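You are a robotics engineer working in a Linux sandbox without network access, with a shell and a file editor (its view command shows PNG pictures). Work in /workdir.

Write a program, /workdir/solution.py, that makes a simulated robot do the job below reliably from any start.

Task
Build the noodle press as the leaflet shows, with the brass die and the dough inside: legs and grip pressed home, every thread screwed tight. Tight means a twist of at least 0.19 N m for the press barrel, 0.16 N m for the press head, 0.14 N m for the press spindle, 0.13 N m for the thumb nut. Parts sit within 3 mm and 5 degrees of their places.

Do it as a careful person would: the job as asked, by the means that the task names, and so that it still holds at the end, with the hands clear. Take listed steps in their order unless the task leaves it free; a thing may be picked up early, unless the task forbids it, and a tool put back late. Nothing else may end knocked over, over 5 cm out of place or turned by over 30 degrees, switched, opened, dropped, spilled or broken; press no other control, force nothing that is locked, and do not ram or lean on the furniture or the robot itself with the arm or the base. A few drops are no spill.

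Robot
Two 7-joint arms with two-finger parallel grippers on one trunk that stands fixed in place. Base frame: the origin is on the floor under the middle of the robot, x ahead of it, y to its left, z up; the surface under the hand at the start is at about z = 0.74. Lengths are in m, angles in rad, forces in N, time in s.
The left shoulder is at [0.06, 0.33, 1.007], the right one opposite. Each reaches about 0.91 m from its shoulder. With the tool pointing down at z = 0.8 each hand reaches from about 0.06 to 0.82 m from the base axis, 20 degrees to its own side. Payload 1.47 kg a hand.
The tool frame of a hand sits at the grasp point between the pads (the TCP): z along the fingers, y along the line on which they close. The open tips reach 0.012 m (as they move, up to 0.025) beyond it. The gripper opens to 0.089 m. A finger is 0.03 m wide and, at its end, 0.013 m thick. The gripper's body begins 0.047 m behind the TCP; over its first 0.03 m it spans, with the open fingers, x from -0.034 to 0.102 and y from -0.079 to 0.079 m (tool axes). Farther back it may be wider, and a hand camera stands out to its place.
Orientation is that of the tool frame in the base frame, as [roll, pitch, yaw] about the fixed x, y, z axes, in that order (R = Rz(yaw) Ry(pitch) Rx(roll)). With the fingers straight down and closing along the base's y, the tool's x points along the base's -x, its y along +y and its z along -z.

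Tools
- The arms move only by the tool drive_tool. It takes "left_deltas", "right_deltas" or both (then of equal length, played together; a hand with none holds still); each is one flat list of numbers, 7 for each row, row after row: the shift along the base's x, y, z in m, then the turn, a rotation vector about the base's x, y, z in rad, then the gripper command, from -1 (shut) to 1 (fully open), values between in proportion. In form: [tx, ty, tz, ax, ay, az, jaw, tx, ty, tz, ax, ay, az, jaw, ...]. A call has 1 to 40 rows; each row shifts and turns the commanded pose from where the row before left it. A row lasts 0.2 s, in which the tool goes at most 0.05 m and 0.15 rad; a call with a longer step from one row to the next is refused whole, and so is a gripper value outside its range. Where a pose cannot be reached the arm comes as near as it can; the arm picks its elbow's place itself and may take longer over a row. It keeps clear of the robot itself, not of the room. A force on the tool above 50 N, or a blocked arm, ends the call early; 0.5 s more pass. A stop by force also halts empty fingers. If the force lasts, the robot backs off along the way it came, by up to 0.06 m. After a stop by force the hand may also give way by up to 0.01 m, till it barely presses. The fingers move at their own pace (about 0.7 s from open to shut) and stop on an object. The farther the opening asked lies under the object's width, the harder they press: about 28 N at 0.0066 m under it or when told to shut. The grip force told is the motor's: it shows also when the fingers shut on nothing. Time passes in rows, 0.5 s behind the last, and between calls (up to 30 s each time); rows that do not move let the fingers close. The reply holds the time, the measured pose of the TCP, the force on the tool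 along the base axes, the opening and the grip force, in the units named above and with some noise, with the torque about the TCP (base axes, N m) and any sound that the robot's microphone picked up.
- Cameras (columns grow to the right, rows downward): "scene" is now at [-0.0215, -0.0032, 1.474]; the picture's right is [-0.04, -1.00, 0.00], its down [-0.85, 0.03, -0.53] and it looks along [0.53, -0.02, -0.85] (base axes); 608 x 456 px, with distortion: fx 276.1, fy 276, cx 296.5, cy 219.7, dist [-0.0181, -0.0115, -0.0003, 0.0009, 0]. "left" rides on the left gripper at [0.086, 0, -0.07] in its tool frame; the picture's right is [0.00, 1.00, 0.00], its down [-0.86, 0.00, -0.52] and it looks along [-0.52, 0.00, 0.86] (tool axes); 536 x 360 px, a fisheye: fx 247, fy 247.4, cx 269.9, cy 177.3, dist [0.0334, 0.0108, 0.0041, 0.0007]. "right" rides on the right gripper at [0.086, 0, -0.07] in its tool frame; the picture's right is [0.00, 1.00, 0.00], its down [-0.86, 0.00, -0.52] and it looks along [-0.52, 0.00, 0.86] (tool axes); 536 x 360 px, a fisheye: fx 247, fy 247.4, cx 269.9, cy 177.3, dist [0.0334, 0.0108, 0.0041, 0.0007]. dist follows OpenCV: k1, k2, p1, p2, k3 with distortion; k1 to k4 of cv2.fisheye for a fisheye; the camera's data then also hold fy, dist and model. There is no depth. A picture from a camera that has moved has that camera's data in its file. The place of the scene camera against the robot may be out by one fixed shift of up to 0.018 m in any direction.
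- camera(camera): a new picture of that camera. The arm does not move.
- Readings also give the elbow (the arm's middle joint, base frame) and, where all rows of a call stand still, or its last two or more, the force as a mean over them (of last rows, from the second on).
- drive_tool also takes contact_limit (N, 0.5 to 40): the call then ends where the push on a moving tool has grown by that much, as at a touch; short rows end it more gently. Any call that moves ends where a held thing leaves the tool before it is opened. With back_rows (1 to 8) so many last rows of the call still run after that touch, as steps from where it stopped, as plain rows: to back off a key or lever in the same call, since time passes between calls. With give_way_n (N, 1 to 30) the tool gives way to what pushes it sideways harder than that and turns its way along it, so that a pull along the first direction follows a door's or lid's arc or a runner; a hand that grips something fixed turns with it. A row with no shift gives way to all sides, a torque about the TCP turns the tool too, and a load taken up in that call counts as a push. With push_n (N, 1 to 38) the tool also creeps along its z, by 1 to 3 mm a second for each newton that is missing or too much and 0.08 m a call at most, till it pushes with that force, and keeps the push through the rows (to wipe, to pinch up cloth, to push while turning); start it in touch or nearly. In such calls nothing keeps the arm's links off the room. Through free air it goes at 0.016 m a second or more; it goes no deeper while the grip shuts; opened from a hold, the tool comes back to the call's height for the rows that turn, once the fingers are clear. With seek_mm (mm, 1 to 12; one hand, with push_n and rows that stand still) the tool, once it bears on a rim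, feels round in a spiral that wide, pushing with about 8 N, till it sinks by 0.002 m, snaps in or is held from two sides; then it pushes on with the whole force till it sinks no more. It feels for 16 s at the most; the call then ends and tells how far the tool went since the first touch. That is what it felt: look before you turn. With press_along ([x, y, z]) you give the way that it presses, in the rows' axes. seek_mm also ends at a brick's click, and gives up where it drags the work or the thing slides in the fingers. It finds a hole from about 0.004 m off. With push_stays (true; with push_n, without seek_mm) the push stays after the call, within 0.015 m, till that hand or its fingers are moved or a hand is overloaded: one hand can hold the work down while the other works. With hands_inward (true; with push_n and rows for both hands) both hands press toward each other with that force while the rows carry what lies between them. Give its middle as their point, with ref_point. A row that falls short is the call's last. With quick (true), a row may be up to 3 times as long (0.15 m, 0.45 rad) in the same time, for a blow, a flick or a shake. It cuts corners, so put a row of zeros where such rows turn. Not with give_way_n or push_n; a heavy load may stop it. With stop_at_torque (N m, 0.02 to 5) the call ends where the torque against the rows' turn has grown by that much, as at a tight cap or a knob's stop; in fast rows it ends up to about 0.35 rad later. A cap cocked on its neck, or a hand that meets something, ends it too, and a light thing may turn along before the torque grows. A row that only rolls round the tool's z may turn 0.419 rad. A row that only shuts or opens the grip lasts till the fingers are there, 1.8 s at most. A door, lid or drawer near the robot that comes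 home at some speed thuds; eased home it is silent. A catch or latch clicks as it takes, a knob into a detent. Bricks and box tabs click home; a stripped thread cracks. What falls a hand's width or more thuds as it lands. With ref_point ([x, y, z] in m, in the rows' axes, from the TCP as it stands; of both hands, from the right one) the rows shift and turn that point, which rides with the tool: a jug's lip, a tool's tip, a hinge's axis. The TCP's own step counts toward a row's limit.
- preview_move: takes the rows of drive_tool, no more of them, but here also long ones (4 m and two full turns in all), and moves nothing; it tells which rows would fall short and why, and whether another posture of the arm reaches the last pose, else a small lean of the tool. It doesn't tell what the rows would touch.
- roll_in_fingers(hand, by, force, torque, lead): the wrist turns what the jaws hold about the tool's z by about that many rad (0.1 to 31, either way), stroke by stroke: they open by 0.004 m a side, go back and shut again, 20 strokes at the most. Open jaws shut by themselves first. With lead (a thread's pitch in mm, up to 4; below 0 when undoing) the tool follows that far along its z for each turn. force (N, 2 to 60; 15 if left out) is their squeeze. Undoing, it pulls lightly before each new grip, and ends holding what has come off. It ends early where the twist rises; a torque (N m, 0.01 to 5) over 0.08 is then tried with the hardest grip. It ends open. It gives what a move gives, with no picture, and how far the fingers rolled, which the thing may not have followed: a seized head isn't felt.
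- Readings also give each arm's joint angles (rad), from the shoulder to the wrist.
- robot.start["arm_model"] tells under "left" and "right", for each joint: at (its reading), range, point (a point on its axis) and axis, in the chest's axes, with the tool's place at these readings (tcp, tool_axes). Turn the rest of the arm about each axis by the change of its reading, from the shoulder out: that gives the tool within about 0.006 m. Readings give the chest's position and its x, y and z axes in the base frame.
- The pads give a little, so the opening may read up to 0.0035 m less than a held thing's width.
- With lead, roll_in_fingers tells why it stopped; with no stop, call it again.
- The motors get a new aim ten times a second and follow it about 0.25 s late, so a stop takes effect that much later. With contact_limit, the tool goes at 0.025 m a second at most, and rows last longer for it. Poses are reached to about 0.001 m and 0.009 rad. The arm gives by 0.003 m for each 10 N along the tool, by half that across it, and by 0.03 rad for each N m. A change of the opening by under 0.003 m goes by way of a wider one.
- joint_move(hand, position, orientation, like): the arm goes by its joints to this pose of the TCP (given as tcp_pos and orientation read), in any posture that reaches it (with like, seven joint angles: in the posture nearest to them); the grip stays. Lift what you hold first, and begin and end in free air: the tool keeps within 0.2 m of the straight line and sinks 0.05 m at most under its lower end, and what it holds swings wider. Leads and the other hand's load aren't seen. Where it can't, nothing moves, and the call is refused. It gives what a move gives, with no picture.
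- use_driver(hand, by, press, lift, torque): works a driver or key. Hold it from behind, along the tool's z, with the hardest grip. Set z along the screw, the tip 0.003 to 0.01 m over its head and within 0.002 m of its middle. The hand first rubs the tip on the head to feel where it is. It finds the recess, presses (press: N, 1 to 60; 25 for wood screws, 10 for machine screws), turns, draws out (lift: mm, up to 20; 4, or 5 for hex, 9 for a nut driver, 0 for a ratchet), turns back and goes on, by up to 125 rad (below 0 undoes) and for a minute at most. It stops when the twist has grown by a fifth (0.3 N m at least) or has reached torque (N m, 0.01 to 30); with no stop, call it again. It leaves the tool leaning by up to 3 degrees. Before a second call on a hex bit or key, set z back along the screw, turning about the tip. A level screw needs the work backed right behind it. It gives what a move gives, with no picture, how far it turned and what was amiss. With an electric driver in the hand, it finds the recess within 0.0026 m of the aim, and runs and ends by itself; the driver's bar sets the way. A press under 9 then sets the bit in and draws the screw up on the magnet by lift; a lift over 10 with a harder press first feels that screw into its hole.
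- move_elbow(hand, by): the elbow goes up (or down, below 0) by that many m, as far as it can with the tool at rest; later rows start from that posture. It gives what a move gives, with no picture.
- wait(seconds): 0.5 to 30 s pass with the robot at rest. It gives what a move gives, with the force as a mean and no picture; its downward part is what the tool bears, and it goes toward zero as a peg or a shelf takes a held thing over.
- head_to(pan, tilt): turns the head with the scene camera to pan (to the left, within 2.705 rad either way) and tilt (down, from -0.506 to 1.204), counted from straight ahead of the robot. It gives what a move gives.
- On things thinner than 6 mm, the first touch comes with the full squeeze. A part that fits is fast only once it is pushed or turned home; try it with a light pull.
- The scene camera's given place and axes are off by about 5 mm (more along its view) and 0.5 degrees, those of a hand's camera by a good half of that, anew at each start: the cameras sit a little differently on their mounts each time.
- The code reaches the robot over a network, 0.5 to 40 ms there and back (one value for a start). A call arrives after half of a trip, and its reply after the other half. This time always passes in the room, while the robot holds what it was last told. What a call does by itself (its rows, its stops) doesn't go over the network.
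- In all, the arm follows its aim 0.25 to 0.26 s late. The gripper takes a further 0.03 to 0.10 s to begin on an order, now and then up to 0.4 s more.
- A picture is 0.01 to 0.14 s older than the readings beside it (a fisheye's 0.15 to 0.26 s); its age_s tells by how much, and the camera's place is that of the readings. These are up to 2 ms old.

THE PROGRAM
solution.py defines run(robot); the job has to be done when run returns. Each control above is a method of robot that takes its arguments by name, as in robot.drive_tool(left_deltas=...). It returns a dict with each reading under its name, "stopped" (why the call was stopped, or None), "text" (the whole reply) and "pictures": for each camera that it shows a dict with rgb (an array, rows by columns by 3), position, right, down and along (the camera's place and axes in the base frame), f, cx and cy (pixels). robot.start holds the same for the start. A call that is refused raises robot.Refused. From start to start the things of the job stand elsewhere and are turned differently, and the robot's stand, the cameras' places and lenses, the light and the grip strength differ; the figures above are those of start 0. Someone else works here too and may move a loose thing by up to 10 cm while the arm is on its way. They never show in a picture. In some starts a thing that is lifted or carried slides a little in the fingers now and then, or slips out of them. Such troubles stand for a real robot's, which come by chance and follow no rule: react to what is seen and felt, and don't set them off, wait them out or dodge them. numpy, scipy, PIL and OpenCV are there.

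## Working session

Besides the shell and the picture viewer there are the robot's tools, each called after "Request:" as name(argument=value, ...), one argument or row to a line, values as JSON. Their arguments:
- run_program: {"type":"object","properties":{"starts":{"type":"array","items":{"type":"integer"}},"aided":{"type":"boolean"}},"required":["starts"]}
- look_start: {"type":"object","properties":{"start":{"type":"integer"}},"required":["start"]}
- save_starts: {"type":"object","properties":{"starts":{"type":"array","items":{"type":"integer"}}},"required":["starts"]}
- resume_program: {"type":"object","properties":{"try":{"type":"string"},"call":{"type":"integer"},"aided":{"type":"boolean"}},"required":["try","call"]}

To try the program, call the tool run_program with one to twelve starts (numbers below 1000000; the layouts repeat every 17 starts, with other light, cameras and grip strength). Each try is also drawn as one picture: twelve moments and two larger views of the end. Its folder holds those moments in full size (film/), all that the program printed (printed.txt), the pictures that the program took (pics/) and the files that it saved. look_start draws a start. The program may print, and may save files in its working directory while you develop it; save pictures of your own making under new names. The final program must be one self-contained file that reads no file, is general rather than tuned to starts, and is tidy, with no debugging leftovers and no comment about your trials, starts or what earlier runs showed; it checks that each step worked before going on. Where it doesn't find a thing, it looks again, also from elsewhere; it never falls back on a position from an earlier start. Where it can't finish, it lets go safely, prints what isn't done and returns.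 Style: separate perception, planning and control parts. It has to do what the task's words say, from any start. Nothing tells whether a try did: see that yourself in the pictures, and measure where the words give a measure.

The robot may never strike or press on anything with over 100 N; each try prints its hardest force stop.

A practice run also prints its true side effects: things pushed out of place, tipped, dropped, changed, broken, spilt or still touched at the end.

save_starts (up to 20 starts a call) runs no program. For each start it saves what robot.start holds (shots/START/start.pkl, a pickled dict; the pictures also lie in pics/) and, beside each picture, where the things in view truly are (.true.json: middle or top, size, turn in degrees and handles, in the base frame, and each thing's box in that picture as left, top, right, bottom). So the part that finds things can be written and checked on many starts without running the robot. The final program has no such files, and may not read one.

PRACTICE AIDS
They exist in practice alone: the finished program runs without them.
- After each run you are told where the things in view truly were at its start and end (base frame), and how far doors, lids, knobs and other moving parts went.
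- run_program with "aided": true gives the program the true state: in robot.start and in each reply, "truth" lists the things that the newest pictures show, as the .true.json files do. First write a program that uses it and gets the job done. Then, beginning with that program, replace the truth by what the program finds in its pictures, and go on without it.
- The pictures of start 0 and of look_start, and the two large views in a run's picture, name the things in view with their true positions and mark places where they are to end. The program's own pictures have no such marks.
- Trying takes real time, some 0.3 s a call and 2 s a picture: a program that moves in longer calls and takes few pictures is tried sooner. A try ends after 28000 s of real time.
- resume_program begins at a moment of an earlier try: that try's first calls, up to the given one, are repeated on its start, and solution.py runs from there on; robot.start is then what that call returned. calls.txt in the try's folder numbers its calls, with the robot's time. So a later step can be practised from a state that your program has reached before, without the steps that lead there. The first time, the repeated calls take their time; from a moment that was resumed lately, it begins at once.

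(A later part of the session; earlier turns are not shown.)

```bash
cd /workdir; cat src/00_head.py src/10_models.py
```

```text
"""Builds the noodle press of the leaflet with two arms.

The file has four parts:
  MODELS      the shapes of the parts and of the hand
  PERCEPTION  finds the parts in the hand cameras' pictures and measures their poses
  PLANNING    chooses hands, grasps and arm postures that keep clear of the other things
  CONTROL     moves the arms, carries out the leaflet's steps and checks each one

Lengths are in m and angles in rad; the outlines of the parts are given in mm.
"""
import contextlib
import functools
import itertools
import math
import re

import cv2
import numpy as np
from scipy import ndimage
from scipy.spatial import cKDTree
from scipy.spatial.transform import Rotation

MM = 0.001
UP = np.array([0.0, 0.0, 1.0])
HANDS = ("left", "right")


def turn(vector):
    """The rotation matrix of a rotation vector."""
    return cv2.Rodrigues(np.asarray(vector, float))[0]


def rotvec(matrix):
    return Rotation.from_matrix(matrix).as_rotvec()


def yaw_turn(angle):
    return turn(angle * UP)


def unit(vector):
    vector = np.asarray(vector, float)
    return vector / (np.linalg.norm(vector, axis=-1, keepdims=True) + 1e-12)


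def wrap(angle, period=2 * math.pi):
    return (angle + period / 2) % period - period / 2


def swing(a, b):
    """The least rotation that takes direction a to direction b."""
    axis = np.cross(a, b)
    if np.linalg.norm(axis) < 1e-9:
        return np.eye(3) if np.dot(a, b) > 0 else turn(math.pi * unit(np.cross(a, [0.6, 0.8, 0.1])))
    return turn(unit(axis) * math.atan2(np.linalg.norm(axis), np.dot(a, b)))


def box_corners(low, high):
    return np.where(np.arange(8)[:, None] & [1, 2, 4], high, low)


class Pose:
    """A place p and an orientation R."""

    def __init__(self, p=(0.0, 0.0, 0.0), R=None):
        self.p = np.array(p, float)
        self.R = np.eye(3) if R is None else np.array(R, float)

    def __matmul__(self, other):
        return Pose(self.p + self.R @ other.p, self.R @ other.R)

    def inverse(self):
        return Pose(-self.R.T @ self.p, self.R.T)

    def apply(self, points):
        return np.asarray(points, float) @ self.R.T + self.p

    def local(self, points):
        return (np.asarray(points, float) - self.p) @ self.R

    def shifted(self, shift):
        return Pose(self.p + shift, self.R)

    def raised(self, height):
        return Pose(self.p + height * UP, self.R)

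    def turned(self, rotation, about):
        return Pose(about + rotation @ (self.p - about), rotation @ self.R)

    @property
    def axis(self):
        return self.R[:, 2]

    @property
    def yaw(self):
        return math.atan2(self.R[1, 0], self.R[0, 0])

    @property
    def tilt(self):
        return math.acos(np.clip(self.R[2, 2], -1, 1))


# ======================================================================================
# MODELS
# ======================================================================================

class Lathe:
    """A turned solid: a closed outline of (radius, height) in mm, counter-clockwise.

    A corner with a third number shows as an edge in pictures, with that weight.
    """

    CELL = 0.1 * MM

    def __init__(self, outline, at=(0.0, 0.0)):
        self.outline = np.array([corner[:2] for corner in outline], float) * MM
        self.weights = [corner[2] if len(corner) > 2 else 0 for corner in outline]
        self.at, self.hole = np.array(at, float) * MM, False
        radius, (low, high) = self.outline[:, 0].max(), np.sort(self.outline[:, 1])[[0, -1]]
        self.low, self.high = np.r_[self.at - radius, low], np.r_[self.at + radius, high]

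    def section(self):
        """A picture of how deep each point of the cut through the axis lies inside, with a border of 1 mm."""
        shift = np.array([self.outline[:, 0].max(), -self.low[2]]) + MM
        size = np.array([self.high[2] + shift[1] + MM, 2 * shift[0]]) / self.CELL
        inside = np.zeros(size.astype(int), np.uint8)
        for half in self.outline, self.outline[::-1] * [-1, 1]:
            cv2.fillPoly(inside, [np.round((half + shift) / self.CELL).astype(np.int32)], 1)
        return cv2.distanceTransform(inside, cv2.DIST_L2, 5) * self.CELL

    def contains(self, points, margin):
        """Which points lie at least that deep inside."""
        radii = np.linalg.norm(points[..., :2] - self.at, axis=-1)
        rows = (points[..., 2] - self.low[2] + MM) / self.CELL
        columns = (radii + self.outline[:, 0].max() + MM) / self.CELL
        return self.section[np.clip(rows, 0, self.section.shape[0] - 1).astype(int),
                            np.clip(columns, 0, self.section.shape[1] - 1).astype(int)] > margin

    def edges(self, spacing):
        """Points, tangents and weights along the marked corners."""
        for (radius, height), weight in zip(self.outline, self.weights):
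            if weight:
                count = max(12, int(2 * math.pi * radius / spacing))
                angle = np.arange(count) * 2 * math.pi / count
                cos, sin, one = np.cos(angle), np.sin(angle), np.ones(count)
                yield (np.c_[self.at[0] + radius * cos, self.at[1] + radius * sin, height * one],
                       np.c_[-sin, cos, 0 * one], weight * one)

    def flanks(self, spacing):
        """Rows (x, y, radius, height, slope) along the outer sides, for their outlines."""
        for (r0, z0), (r1, z1) in zip(self.outline, np.roll(self.outline, -1, axis=0)):
            if z1 - z0 > 2.5 * MM:
                count = max(1, int((z1 - z0 - MM) / spacing))
                for share in (np.arange(count) + 0.5) / count:
                    yield (*self.at, r0 + share * (r1 - r0), z0 + share * (z1 - z0), (r1 - r0) / (z1 - z0))

    def surface(self, spacing):
        """Points and outward normals all over the solid."""
        for start, end in zip(self.outline, np.roll(self.outline, -1, axis=0)):
            length = np.linalg.norm(end - start)
            if length < 1e-6 or max(start[0], end[0]) == 0:
                continue
            outward, upward = (end - start)[::-1] * [1, -1] / length
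            rings = max(1, round(length / spacing))
            for share in (np.arange(rings) + 0.5) / rings:
                radius, height = start + share * (end - start)
                count = max(3, round(2 * math.pi * radius * length / rings / spacing ** 2))
                angle = (np.arange(count) + share * 7) * 2 * math.pi / count
                cos, sin, one = np.cos(angle), np.sin(angle), np.ones(count)
                yield (np.c_[self.at[0] + radius * cos, self.at[1] + radius * sin, height * one],
                       np.c_[outward * cos, outward * sin, upward * one])


class Block:
    """A box between two corners in mm, turned by yaw about the part's axis; or a box-shaped hole."""

    def __init__(self, low, high, yaw=0.0, hole=False, weight=1.0):
        self.start, self.end = np.array(low, float) * MM, np.array(high, float) * MM
        self.R, self.hole, self.weight = yaw_turn(yaw), hole, weight
        corners = box_corners(self.start, self.end) @ self.R.T
        self.low, self.high = corners.min(0), corners.max(0)

    def contains(self, points, margin):
        local = points @ self.R
        return ((local > self.start + margin) & (local < self.end - margin)).all(-1)

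    def edges(self, spacing):
        for axis in range(3):
            length = self.end[axis] - self.start[axis]
            count = max(1, int(length / spacing))
            for corner in range(8):
                if not corner >> axis & 1:
                    points = np.tile(np.where([corner & 1, corner & 2, corner & 4], self.end, self.start), (count, 1))
                    points[:, axis] += (np.arange(count) + 0.5) / count * length
                    yield points @ self.R.T, np.tile(self.R[:, axis], (count, 1)), np.full(count, self.weight)

    def flanks(self, spacing):
        return ()

    def surface(self, spacing):
        if self.hole:
            return
        counts = np.maximum(1, np.round((self.end - self.start) / spacing)).astype(int)
        lines = [a + (np.arange(n) + 0.5) / n * (b - a) for a, b, n in zip(self.start, self.end, counts)]
        for axis in range(3):
            for sign, level in ((-1, self.start), (1, self.end)):
                grid = np.meshgrid(*[level[i] if i == axis else lines[i] for i in range(3)])
                points = np.stack(grid, -1).reshape(-1, 3)
                yield points @ self.R.T, np.tile(sign * self.R[:, axis], (len(points), 1))


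class Shape:
    """A part's solid, with its origin in the middle of its foot and z along its axis."""

    def __init__(self, name, colour, solids, period=0.0, mirror=False):
        self.name, self.colour, self.solids = name, colour, solids
        self.period = period    # the turn about z after which it looks alike; 0 for a round part
        self.mirror = mirror    # a cup whose outer wall mirrors the board, so that only its mouth shows
        self.low = np.min([solid.low for solid in solids], 0)
        self.high = np.max([solid.high for solid in solids], 0)
        self.height = self.high[2]
        self.middle = np.array([0, 0, self.height / 2]) if period < 6 else (self.low + self.high) / 2
        self.cell = max(0.4 * MM, (self.high - self.low).max() / 260)
        self.spacing = float(np.clip((self.high - self.low).max() / 60, 1.3 * MM, 6 * MM))
        self._samples = {}

    def voxels(self):
        counts = np.ceil((self.high - self.low) / self.cell).astype(int) + 2
        lines = [self.low[i] + (np.arange(counts[i]) - 0.5) * self.cell for i in range(3)]
        voxels, margin = np.zeros(counts, bool), 0.95 * self.cell
        for solid in self.solids:
            x, y, z = (slice(*np.searchsorted(lines[i], [solid.low[i] - MM, solid.high[i] + MM])) for i in range(3))
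            layer = np.stack(np.meshgrid(0.0, lines[1][y], lines[2][z], indexing="ij"), -1)[0]
            for i in range(x.start, x.stop):
                layer[..., 0] = lines[0][i]
                if solid.hole:
                    voxels[i, y, z] &= ~solid.contains(layer, -margin)
                else:
                    voxels[i, y, z] |= solid.contains(layer, margin)
        return voxels

    def inside(self, points):
        index = ((points - self.low) / self.cell + 1).astype(np.int32)
        return self.voxels[tuple(np.clip(index[..., i], 0, self.voxels.shape[i] - 1) for i in range(3))]

    def samples(self, coarse=1):
        """Edge points with their tangents and weights, and flank rows."""
        if coarse not in self._samples:
            spacing = self.spacing * coarse
            edges = [edge for solid in self.solids for edge in solid.edges(spacing)]
            points, tangents, weights = (np.concatenate(column) for column in zip(*edges))
            free = ~self.inside(points)
            flanks = np.array([row for solid in self.solids for row in solid.flanks(spacing)]).reshape(-1, 5)
            self._samples[coarse] = points[free], tangents[free], weights[free], flanks[:0] if self.mirror else flanks
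        return self._samples[coarse]

    def surface(self):
        """Points all over the part."""
        if "surface" not in self._samples:
            patches = [patch for solid in self.solids for patch in solid.surface(2 * self.spacing)]
            points, normals = (np.concatenate(column) for column in zip(*patches))
            free = ~self.inside(points + normals * MM)
            self._samples["surface"] = points[free]
        return self._samples["surface"]

    def coloured(self):
        """Points that fill the silhouette in which the part shows its colour."""
        return self.surface() * [1, 1, 0] + self.height * UP if self.mirror else self.surface()

    def hides(self, points, eye, skip=1.0 * MM):
        """Which points, in the part's frame, its solid hides from the eye."""
        ways = unit(eye - points)
        with np.errstate(divide="ignore", invalid="ignore"):
            near, far = np.sort([(self.low - points) / ways, (self.high - points) / ways], axis=0)
        enter = np.maximum(np.nanmax(near, 1), skip)
        leave = np.minimum(np.nanmin(far, 1), np.linalg.norm(eye - points, axis=1))
        hidden, through = np.zeros(len(points), bool), leave > enter
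        if through.any():
            lengths = (leave - enter)[through]
            shares = np.linspace(0, 1, int(np.clip(lengths.max() / (1.2 * MM), 4, 70)), dtype=np.float32)
            steps = (enter[through, None] + lengths[:, None] * shares).astype(np.float32)
            rays = points[through, None].astype(np.float32) + steps[..., None] * ways[through, None].astype(np.float32)
            hidden[through] = self.inside(rays).any(1)
        return hidden


THIRDS = [i * 2 * math.pi / 3 for i in range(3)]
LEG_CIRCLE = 71.8
LEG_PLACES = [(LEG_CIRCLE * math.cos(a), LEG_CIRCLE * math.sin(a)) for a in THIRDS]
CRANK_ARM = 61.0
CUP = [(0, 0), (23.1, 0.5, 1), (23.2, 18, 1), (21.7, 18.1, 1), (21.5, 2.8, 0.3), (0, 2.8)]

SOCKETS = Shape("sockets", "red", [
    Lathe([(5.4, 8), (11.4, 8), (11.4, 9, 0.4), (10.6, 25.8, 1), (5.4, 25.6, 1.5)], at) for at in LEG_PLACES], THIRDS[1])
BASE = Shape("base", "red", [
    Lathe([(0, 0), (92, 0.5, 0.3), (92, 8, 1), (46, 8.6, 0.4), (46, 13, 0.6), (43, 13.2, 1), (43, 8, 0.4),
           (0, 8)]), *SOCKETS.solids], THIRDS[1])
LEG = Shape("leg", "brass", [Lathe([
    (0, 0), (4.6, 0, 1), (4.6, 15), (9.3, 15, 1), (9.3, 18.6, 0.3), (7.9, 20), (7.9, 69), (9.2, 70), (9.2, 74.9, 1.5),
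    (3.8, 74.9, 0.5), (3.8, 86), (2.2, 89.7, 1), (0, 89.7)])])
DISH = Shape("dish", "steel", [Lathe([(0, 0), (41.4, 0), (53, 25.5, 1), (50.8, 25.5), (41, 3.2, 0.5), (0, 2)])],
             mirror=True)
COLLAR = Shape("collar", "brass", [
    Lathe([(19.4, 0, 0.5), (33.8, 0, 0.5), (34, 8, 1), (26.8, 8, 0.3), (26.6, 17, 1), (24.5, 17, 1), (24.5, 7.5, 0.3),
           (19.4, 7.5, 1)]),
    *[Block((31, -5.8, 0), (63, 5.8, 7.3), a, weight=0.7) for a in THIRDS],
    *[Lathe([(4.6, 0, 0.3), (11, 0, 0.5), (11, 8, 1), (4.6, 8, 1.5)], at) for at in LEG_PLACES]], THIRDS[1])
DIE = Shape("brass die", "brass", [Lathe(CUP)])
STEEL_DIE = Shape("steel die", "steel", [Lathe(CUP)], mirror=True)
BARREL = Shape("barrel", "brass", [Lathe([
    (28, 0, 1), (30.8, 0, 1), (31, 12, 1), (27.2, 15.3, 0.5), (26.3, 65), (26.7, 66), (26.7, 74.9, 1), (24.6, 75, 1),
    (24.3, 9.5, 0.5), (28, 9.5)])])
DOUGH = Shape("dough", "white", [Lathe([(0, 0), (17, 0.4, 1), (19.7, 3), (19.7, 36), (17.7, 39.4, 1), (0, 40)])])
PISTON = Shape("piston", "brass", [Lathe([
    (0, 0), (22.7, 0, 0.4), (22.9, 10.6, 1), (7.7, 11.4, 0.5), (7.8, 27.1, 1), (6, 28), (0, 28)])])
HEAD = Shape("head", "brass", [Lathe([
    (28, 0, 1), (30.6, 0, 1), (30.2, 15, 1), (16.1, 17, 0.5), (15.9, 35.3, 1), (6.6, 35.1, 1), (6.4, 11, 1), (28, 11)])])
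SPINDLE = Shape("spindle", "steel", [
    Lathe([(0, 0), (4.6, 0, 0.5), (5.9, 1), (5.9, 56.9), (14, 56.9, 1), (14, 71, 1), (2.9, 71), (2.9, 92), (2, 92.9, 1),
           (0, 93)]),
    Block((-4.3, -4.3, 71), (4.3, 4.3, 81))], math.pi / 2)
CRANK = Shape("crank", "brass", [
    Block((-10.9, -10.9, 0), (10.9, 10.9, 10.8)), Block((10, -5.7, 0), (68.5, 5.7, 10.7)),
    Block((-4.9, -4.9, 0), (4.9, 4.9, 10.8), hole=True),
    Lathe([(0, 9), (3.8, 9), (3.8, 11, 0.5), (3.8, 26), (2.9, 29.2, 1), (0, 29.2)], (CRANK_ARM, 0))], 2 * math.pi)
NUT = Shape("thumb nut", "black", [Lathe([
    (3.1, 0, 0.5), (8.5, 0, 1), (8.5, 3.3), (12.7, 3.3, 1), (13, 16, 1), (3.1, 16.1, 1)])])
GRIP = Shape("grip", "wood", [Lathe([
    (4, 0, 1), (9, 0, 1), (11.3, 24, 0.3), (9.9, 29), (7, 33.1, 0.6), (0, 33.1), (0, 19), (4, 19)])])
RACK = Shape("rack", "brown", [Block((-30, -135, 0), (30, 135, 30))], math.pi)
RACK_HOLES = 15 * MM     # the height of the floors of its holes
BOARD = Shape("board", "green", [Block((-175, -430, 0), (175, 430, 10), weight=0.4)], math.pi)
LOOSE_PARTS = [BASE, DISH, COLLAR, LEG, LEG, LEG, BARREL, HEAD, PISTON, DIE, CRANK, DOUGH, STEEL_DIE, SPINDLE, NUT, GRIP]


class Step:
    """A step of the leaflet: a part goes to its seat on a parent. Places and heights are in mm.

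    entry: the height over the seat at which the two first overlap.
    rest: the height over the seat at which the part is let go, or at which its thread begins.
    joint: "laid", "let in" (it sinks the rest of the way by itself), "pressed" or "screwed".
    """

    def __init__(self, shape, parent, seat, entry, joint="laid", rest=0.0, pitch=0.0, twist=0.0):
        self.shape, self.parent, self.joint = shape, parent, joint
        self.seat, self.entry, self.rest = Pose(np.array(seat) * MM), entry * MM, rest * MM
        self.pitch, self.twist = pitch, twist


STEPS = [
    *[Step(LEG, BASE, (*place, 12), 14, "pressed") for place in LEG_PLACES],
    Step(DISH, BASE, (0, 0, 9.6), 4),
    Step(COLLAR, BASE, (0, 0, 86.5), 15),
    Step(DIE, COLLAR, (0, 0, 7.5), 10),
    Step(BARREL, COLLAR, (0, 0, 8), 18, "screwed", rest=6, pitch=3, twist=0.19),
    Step(DOUGH, BARREL, (0, 0, 3.5), 72, "let in", rest=46),
    Step(PISTON, BARREL, (0, 0, 43.5), 32, "let in", rest=15),
    Step(HEAD, BARREL, (0, 0, 65), 10, "screwed", rest=5, pitch=3, twist=0.16),
    Step(SPINDLE, HEAD, (0, 0, 7), 28.5, "screwed", rest=12, pitch=1.75, twist=0.14),
    Step(CRANK, SPINDLE, (0, 0, 71.5), 21.5),
    Step(NUT, SPINDLE, (0, 0, 82.5), 10.5, "screwed", rest=6.5, pitch=1, twist=0.13),
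    Step(GRIP, CRANK, (CRANK_ARM, 0, 11), 18, "pressed"),
]

# Each material's colours against the board's green, as a mixture of normal spreads. A row holds the share, then the
# means and the spreads of: log of red over green, log of blue over green, log of brightness.
COLOURS = {
    "green": [(0.93, 0.0, 0.0, 0.0, 0.04, 0.03, 0.14), (0.07, 0.06, -0.02, -0.4, 0.06, 0.06, 0.35)],
    "leaf": [(1.0, -0.07, -0.45, -0.05, 0.06, 0.14, 0.2)],
    "table": [(0.66, 0.42, -0.19, 0.33, 0.04, 0.04, 0.14), (0.34, 0.37, -0.1, 0.45, 0.05, 0.04, 0.16)],
    "brown": [(0.5, 0.45, -0.14, 0.0, 0.05, 0.05, 0.16), (0.5, 0.52, -0.23, -0.1, 0.04, 0.06, 0.27)],
    "wood": [(0.55, 0.53, -0.41, -0.38, 0.06, 0.08, 0.3), (0.45, 0.48, -0.27, 0.15, 0.06, 0.07, 0.18)],
    "red": [(0.54, 0.89, 0.02, -0.09, 0.13, 0.05, 0.22), (0.46, 0.68, 0.08, 0.15, 0.12, 0.05, 0.17)],
    "brass": [(0.33, 0.41, -0.67, 0.15, 0.06, 0.11, 0.23), (0.27, 0.32, -0.47, 0.44, 0.07, 0.13, 0.32),
              (0.15, 0.6, -1.24, -0.7, 0.08, 0.28, 0.2), (0.15, 0.49, -0.87, -0.31, 0.08, 0.17, 0.2),
              (0.1, 0.3, -0.85, -0.7, 0.1, 0.3, 0.25)],
    "steel": [(0.7, 0.22, 0.05, 0.44, 0.045, 0.05, 0.22), (0.15, 0.18, 0.0, -0.05, 0.06, 0.06, 0.26),
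              (0.15, 0.16, 0.11, 0.99, 0.05, 0.04, 0.24)],
    "white": [(0.65, 0.2, 0.06, 0.93, 0.04, 0.04, 0.18), (0.35, 0.2, 0.0, 0.35, 0.045, 0.05, 0.28)],
    "black": [(0.7, 0.19, 0.1, -0.2, 0.05, 0.05, 0.25), (0.3, 0.14, 0.04, -0.85, 0.09, 0.06, 0.4)],
    "blue": [(1.0, -0.6, 0.4, 0.1, 0.35, 0.15, 0.4)],
    "other": [(1.0, 0.3, -0.2, 0.0, 0.5, 0.7, 0.9)],
}
LOOKALIKES = [{"steel", "white", "black"}, {"wood", "brown"}]
```

```bash
cd /workdir; cat src/20_vision.py src/30_table.py
```

```text
# ======================================================================================
# PERCEPTION
# ======================================================================================

def tip_reach(opening):
    """How far the fingertips reach beyond the TCP at this opening."""
    return float(np.interp(opening, [0, 0.012, 0.025, 0.04, 0.055, 0.07, 0.089],
                           [0.0252, 0.0253, 0.0251, 0.0241, 0.0222, 0.0187, 0.0122]))


def finger_boxes(opening):
    """Boxes (low corner, high corner) of the fingers and the gripper's body, in the tool frame."""
    tip, inner = tip_reach(opening), opening / 2
    one_side = [((-0.0155, inner, tip - 0.046), (0.0155, inner + 0.0075, tip)),
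                ((-0.009, inner, tip - 0.046), (0.009, inner + 0.013, tip - 0.008)),
                ((-0.015, inner + 0.001, -0.06), (0.015, inner + 0.036, tip - 0.044))]
    boxes = [(np.array(low), np.array(high)) for low, high in one_side]
    boxes += [(np.array([low[0], -high[1], low[2]]), np.array([high[0], -low[1], high[2]])) for low, high in boxes]
    return boxes + [(np.array([-0.034, -0.058, -0.16]), np.array([0.036, 0.058, -0.045]))]


class Mount:
    """What is learnt about a hand camera."""

    def __init__(self):
        self.fix = Pose()       # the correction of its given pose, in its own axes
        self.green = None       # the board's colour as it shows it

    def balance(self, views):
        colours = np.vstack([view.colours()[::3, ::3].reshape(-1, 3) for view in views])
        colours = colours[(colours[:, 0] < -0.04) & (np.abs(colours[:, 1] + 0.17) < 0.2) & (colours[:, 2] > 3)]
        self.green = np.median(colours, 0)
        for _ in range(4):
            self.green = np.median(colours[(np.abs(colours - self.green) < [0.08, 0.08, 0.5]).all(1)], 0)


def lookalikes(colour):
    return next((group for group in LOOKALIKES if colour in group), {colour})


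class View:
    """One picture of a hand camera."""

    def __init__(self, picture, tool, opening, mount):
        self.rgb, self.tool, self.opening, self.mount = picture["rgb"], tool, opening, mount
        axes = np.array([picture["right"], picture["down"], picture["along"]]).T
        self.given = Pose(picture["position"], Rotation.from_matrix(axes).as_matrix())
        self.focal = np.array([picture["f"], picture["fy"]])
        self.centre = np.array([picture["cx"], picture["cy"]]) - 0.5     # pixels are counted from their middles here
        self.dist = np.array(picture["dist"])
        self.size = np.array(self.rgb.shape[1::-1])
        # Brightness and two colour differences, on a scale on which shade counts little.
        red, green, blue = np.moveaxis(np.sqrt(self.rgb.astype(np.float32) + 6), 2, 0)
        self.tone = np.dstack([0.3 * red + 0.55 * green + 0.15 * blue,
                               cv2.GaussianBlur(0.9 * (red - green), None, 0.6),
                               cv2.GaussianBlur(0.6 * ((red + green) / 2 - blue), None, 0.6)])

    @property
    def camera(self):
        return self.given @ self.mount.fix

    def _bend(self, angle):
        square = angle * angle
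        k = self.dist
        return 1 + square * (k[0] + square * (k[1] + square * (k[2] + square * k[3])))

    def project(self, points):
        local = self.camera.local(points)
        off = np.hypot(local[..., 0], local[..., 1]) + 1e-12
        angle = np.minimum(np.arctan2(off, local[..., 2]), 1.5)
        return local[..., :2] * (angle * self._bend(angle) / off)[..., None] * self.focal + self.centre

    def rays(self, pixels):
        flat = (np.asarray(pixels, float) - self.centre) / self.focal
        bent = np.linalg.norm(flat, axis=-1, keepdims=True) + 1e-12
        angle = bent
        for _ in range(8):
            angle = bent / self._bend(angle)
        return np.concatenate([flat / bent * np.sin(angle), np.cos(angle)], -1) @ self.camera.R.T

    def on_level(self, pixels, height):
        """Where the rays of these pixels meet the level at that height."""
        rays, eye = self.rays(pixels), self.camera.p
        return eye + rays * ((height - eye[2]) / np.minimum(rays[..., 2:], -1e-3))

    def sees(self, points, border=4):
        """Which points lie in the picture and are not behind the hand."""
        pixels = self.project(points)
        seen = ((pixels > border) & (pixels < self.size - 1 - border)).all(-1)
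        seen &= np.linalg.norm((pixels - self.centre) / self.focal, axis=-1) < 1.08
        eye = self.tool.local(self.camera.p)
        ways = self.tool.local(points) - eye
        ways[np.abs(ways) < 1e-9] = 1e-9
        for low, high in finger_boxes(self.opening):
            a, b = (low - 0.0007 - eye) / ways, (high + 0.0007 - eye) / ways
            enter, leave = np.minimum(a, b).max(-1), np.maximum(a, b).min(-1)
            seen &= ~((enter < leave) & (enter < 1) & (leave > 0))
        return seen

    def open_pixels(self):
        """1 where the picture shows the room, 0 where it shows the hand or the lens's rim."""
        pixels = np.stack(np.meshgrid(*[np.arange(1.5, size, 4) for size in self.size]), -1)
        seen = self.sees(self.camera.p + self.rays(pixels), 0).astype(np.float32)
        return cv2.resize(cv2.erode(seen, np.ones((3, 3))), tuple(self.size), interpolation=cv2.INTER_NEAREST)

    def colours(self):
        logs = np.log(cv2.GaussianBlur(self.rgb.astype(np.float32), None, 0.5) + 8)
        return np.dstack([logs[..., 0] - logs[..., 1], logs[..., 2] - logs[..., 1], logs.mean(2)])

    def chances(self):
        planes = np.moveaxis(self.colours() - self.mount.green, 2, 0).astype(np.float32)

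        def density(share, means, spreads):
            squares = sum(((plane - mean) / spread) ** 2 for plane, mean, spread in zip(planes, means, spreads))
            return share / math.prod(spreads) * np.exp(-0.5 * squares)

        likelihoods = {name: sum(density(row[0], row[1:4], row[4:]) for row in rows) for name, rows in COLOURS.items()}
        chances = {}
        for colour, own in likelihoods.items():
            rivals = sum(value for name, value in likelihoods.items() if name not in lookalikes(colour))
            chances[colour] = np.round(255 * own / (own + rivals + 1e-3)).astype(np.uint8)
        return chances

    def chance(self, colour):
        """For each pixel, the chance that it shows this material rather than one that looks different."""
        return self.chances[colour].astype(np.float32) / 255

    @staticmethod
    def sample(image, pixels, border=cv2.BORDER_REPLICATE):
        pixels = pixels.astype(np.float32)
        return cv2.remap(image, pixels[..., 0], pixels[..., 1], cv2.INTER_LINEAR, borderMode=border)


class Body:
    """A part at a pose."""

    def __init__(self, shape, pose, covers=()):
        self.shape, self.pose = shape, pose
        self.covers = list(covers)      # other bodies that may hide some of it
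        self.support = 0.0              # how well the pictures' edges bear the pose out, 0 to 1
        self.shown = 0.0                # how much of its outline they showed
        self.sure = False               # whether the way it lies is beyond doubt
        self.threaded = False           # whether its thread has been turned in

    @property
    def middle(self):
        return self.pose.apply(self.shape.middle)

    @property
    def top(self):
        return self.pose.apply([0, 0, self.shape.height])

    def points(self):
        return self.pose.apply(self.shape.surface())

    def visible(self, view, local):
        """Which of these points of the part the view shows."""
        points = self.pose.apply(local)
        seen = view.sees(points)
        eye = view.camera.p
        for body in [self] + self.covers:
            if seen.any():
                seen[seen] = ~body.shape.hides(body.pose.local(points[seen]), body.pose.local(eye))
        return seen

    def outline(self, view, coarse=1):
        """The points, tangents and weights of the edges that the view shows, in the part's frame."""
        points, tangents, weights, flanks = self.shape.samples(coarse)
        eye = self.pose.local(view.camera.p)
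        x, y, radius, height, slope = flanks.T
        cos = (radius + slope * (eye[2] - height)) / (np.hypot(eye[0] - x, eye[1] - y) + 1e-9)
        grazed = np.abs(cos) < 0.98
        x, y, radius, height, slope, cos = (column[grazed] for column in (x, y, radius, height, slope, cos))
        for side in (-1, 1):
            angle = np.arctan2(eye[1] - y, eye[0] - x) + side * np.arccos(cos)
            out = np.c_[np.cos(angle), np.sin(angle)]
            points = np.vstack([points, np.c_[x + radius * out[:, 0], y + radius * out[:, 1], height]])
            tangents = np.vstack([tangents, unit(np.c_[slope[:, None] * out, np.ones(len(x))])])
            weights = np.r_[weights, np.ones(len(x))]
        seen = self.visible(view, points)
        return points[seen], tangents[seen], weights[seen]


EDGE_LEVEL = 0.16       # a step in tone per pixel that counts as half an edge


def edge_strength(step):
    return step ** 2 / (step ** 2 + EDGE_LEVEL ** 2)


class Match:
    """The picture's edges next to a body's outline."""

    def __init__(self, view, body, outline, reach):
        local, tangents, weights = outline
        self.points = body.pose.apply(local)
        pixels = view.project(self.points)
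        step = 1e-4
        slopes = (view.project(self.points[:, None] + step * np.eye(3)) - pixels[:, None]) / step
        along = np.einsum("nk,nkp->np", tangents @ body.pose.R.T, slopes)
        length = np.linalg.norm(along, axis=1) * body.shape.spacing
        along = unit(along)
        normals = np.c_[-along[:, 1], along[:, 0]]
        self.slopes = np.einsum("nkp,np->nk", slopes, normals)     # pixels across the edge for a shift in space
        self.weights = weights * np.minimum(length, 3.0) / 3.0

        offsets = np.arange(-2.5 * reach - 1.5, 2.5 * reach + 1.6, 0.5)
        across = pixels[:, None] + offsets[:, None] * normals[:, None]
        tone = sum(view.sample(view.tone, across + side * along[:, None]) for side in (-1, 0, 1)) / 3
        steps = np.linalg.norm(tone[:, 3:] - tone[:, :-3], axis=2) / 1.5
        before, here, after = steps[:, :-2], steps[:, 1:-1], steps[:, 2:]
        peaks = (here >= before) & (here > after)
        where = offsets[1:-4] + 0.75 + 0.25 * (before - after) / np.minimum(before - 2 * here + after, -1e-6) * peaks
        strength = peaks * edge_strength(here)
        odds = strength * (0.5 + np.sqrt(here)) * np.exp(-0.5 * (where / reach) ** 2)
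        total = odds.sum(1)
        self.offsets = (odds * where).sum(1) / (total + 1e-9)
        self.trust = total / (total + 0.35)
        self.agreement = (strength * np.exp(-0.5 * (where / 0.8) ** 2)).max(1)


def stiffness(shift, spin, axes=np.eye(3)):
    """The weight matrix that ties a pose to its guess, from the spreads expected along and about these axes."""
    basis = np.kron(np.eye(2), axes)
    return basis @ np.diag(1 / np.r_[shift, spin] ** 2) @ basis.T


STANDING = stiffness([0.02, 0.02, 1e-5], [1e-4, 1e-4, 0.3])
TURNING = stiffness([0.0004, 0.0004, 0.0005], [1e-4, 1e-4, 0.5])
FREE = stiffness([0.01, 0.01, 0.005], [0.3, 0.3, 0.3])
MOUNT_TIE = stiffness([0.004] * 3, [0.006] * 3)


def refine(jobs, reaches=(4, 3, 2, 1.5, 1, 1, 0.8), mounts=(), coarse=1):
    """Fits poses, and camera mounts if given, to the pictures' edges, which are sought so many pixels far.

    A job is (bodies, views, tie): the bodies move as one, and the tie holds the first near the pose it came with.
    """
    guesses = [(bodies[0].middle, bodies[0].pose.R) for bodies, _, _ in jobs]
    size = 6 * (len(jobs) + len(mounts))
    outlines = {}
    for round_, reach in enumerate(reaches):
        matrix, pull = np.zeros((size, size)), np.zeros(size)
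        for i, ((bodies, views, tie), (guessed, R)) in enumerate(zip(jobs, guesses)):
            own, middle = np.arange(6 * i, 6 * i + 6), bodies[0].middle
            matrix[np.ix_(own, own)] += tie
            pull[own] += tie @ np.r_[guessed - middle, rotvec(R @ bodies[0].pose.R.T)]
            for body in bodies:
                agreed = body.shown = 0.0
                for view in views:
                    if round_ % 3 == 0:
                        outlines[body, view] = body.outline(view, coarse)
                    if len(outlines[body, view][0]) < 4:
                        continue
                    match = Match(view, body, outlines[body, view], reach)
                    agreed += match.weights @ match.agreement
                    body.shown += match.weights.sum()
                    rows, columns = np.c_[match.slopes, np.cross(match.points - middle, match.slopes)], own
                    if view.mount in mounts:
                        camera, j = view.camera, len(jobs) + mounts.index(view.mount)
                        rows = np.c_[rows, -match.slopes @ camera.R,
                                     -np.cross(match.points - camera.p, match.slopes) @ camera.R]
                        columns = np.r_[own, np.arange(6 * j, 6 * j + 6)]
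                    weights = match.weights * match.trust / max(0.6, reach / 2) ** 2
                    matrix[np.ix_(columns, columns)] += rows.T @ (rows * weights[:, None])
                    pull[columns] += rows.T @ (weights * match.offsets)
                body.support = agreed / (body.shown + 3.0)
        for j, mount in enumerate(mounts, len(jobs)):
            matrix[6 * j:6 * j + 6, 6 * j:6 * j + 6] += MOUNT_TIE
            pull[6 * j:6 * j + 6] -= MOUNT_TIE @ np.r_[mount.fix.p, rotvec(mount.fix.R)]
        steps = np.linalg.solve(matrix, pull).reshape(-1, 6)
        for (bodies, _, _), step in zip(jobs, steps):
            middle, axis = bodies[0].middle, bodies[0].pose.axis
            if not bodies[0].shape.period:
                step[3:] -= axis * (step[3:] @ axis)
            for body in bodies:
                body.pose = body.pose.turned(turn(step[3:]), middle).shifted(step[:3])
        for mount, step in zip(mounts, steps[len(jobs):]):
            mount.fix = mount.fix @ Pose(step[:3], turn(step[3:]))


def best_fit(body, poses, views, tie, reaches=(2, 1.5, 1, 0.8), coarse=1):
    """Fits the body from each of these poses; gives the fit that the edges bear out best."""
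    tries = [Body(body.shape, pose, body.covers) for pose in poses]
    for attempt in tries:
        refine([([attempt], views, tie)], reaches, coarse=coarse)
    return max(tries, key=lambda attempt: attempt.support)


def spun(pose, period, count):
    """So many poses, turned about the part's axis by even shares of a period."""
    return [pose @ Pose(R=yaw_turn(period * i / count)) for i in range(count)]
TABLE = 0.74


def level_grid(low, high, cell, height):
    """Points on a level; rows run along x and columns along y."""
    x, y = np.meshgrid(np.arange(low[0], high[0], cell), np.arange(low[1], high[1], cell), indexing="ij")
    return np.dstack([x, y, np.full(x.shape, height)])


def colour_map(views, colours, points):
    """How much of the views that show these points show one of these colours there."""
    total = weight = 0.0
    for view in views:
        pixels = view.project(points)
        steep = unit(view.camera.p - points)[..., 2] ** 2
        seen = view.sample(view.open_pixels, pixels, cv2.BORDER_CONSTANT) * steep
        total = total + seen * sum(view.sample(view.chance(colour), pixels) for colour in colours)
        weight = weight + seen
    return total / (weight + 0.1)


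def fit_slab(shape, views, points, mask, foot):
    """The body of a long box whose top face is the largest patch of the mask."""
    labels, count = ndimage.label(ndimage.binary_opening(mask, iterations=2))
    if not count:
        return None
    patch = points[labels == 1 + np.bincount(labels.ravel())[1:].argmax()][:, :2]
    centre, sides, degrees = cv2.minAreaRect((patch / MM).astype(np.float32))
    if abs(max(sides) * MM / (2 * shape.high[1]) - 1) > 0.25:
        return None
    yaw = wrap(math.radians(degrees + 90 * (sides[0] > sides[1])), math.pi)
    body = Body(shape, Pose([centre[0] * MM, centre[1] * MM, foot], yaw_turn(yaw)))
    refine([([body], views, STANDING)], reaches=(4, 4, 3, 3, 2, 1.5, 1))
    return body


def find_board(views):
    points = level_grid((0.1, -0.75), (0.95, 0.8), 0.004, TABLE + BOARD.height)
    return fit_slab(BOARD, views, points, colour_map(views, ("green", "leaf"), points) > 0.4, TABLE)


def find_rack(views, board):
    points = board.pose.apply(level_grid(BOARD.low, BOARD.high, 0.003, BOARD.height + RACK.height))
    mask = ndimage.binary_closing(colour_map(views, ("brown", "table"), points) > 0.55, iterations=3)
    return fit_slab(RACK, views, points, mask, board.top[2])


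def find_clutter(views, board):
    """Points on the outer faces of what stands round the board: the leaflet behind it and the tray beside it."""
    cell, faces = 0.008, []
    local = level_grid((-0.3, -0.6), (0.5, 0.7), cell, 0.0)
    points = board.pose.apply(local)
    behind = (local[..., 0] > BOARD.high[0]) & (local[..., 1] > BOARD.low[1] - 0.02)
    for colours, where, height, slope in ((("white",), behind, 0.28, 2.7), (("blue",), local[..., 0] < 1, 0.08, 8.0)):
        mask = ndimage.binary_closing((colour_map(views, colours, points) > 0.5) & where, iterations=3)
        mask = ndimage.binary_opening(ndimage.binary_fill_holes(mask), iterations=3)
        tops = np.minimum(ndimage.distance_transform_edt(mask) * cell * slope, height)
        lows = ndimage.minimum_filter(tops, 3)
        faces += [points[mask] + (lows + share * (tops - lows))[mask][:, None] * UP for share in (0.1, 0.4, 0.7, 1.0)]
    return np.vstack(faces)
```

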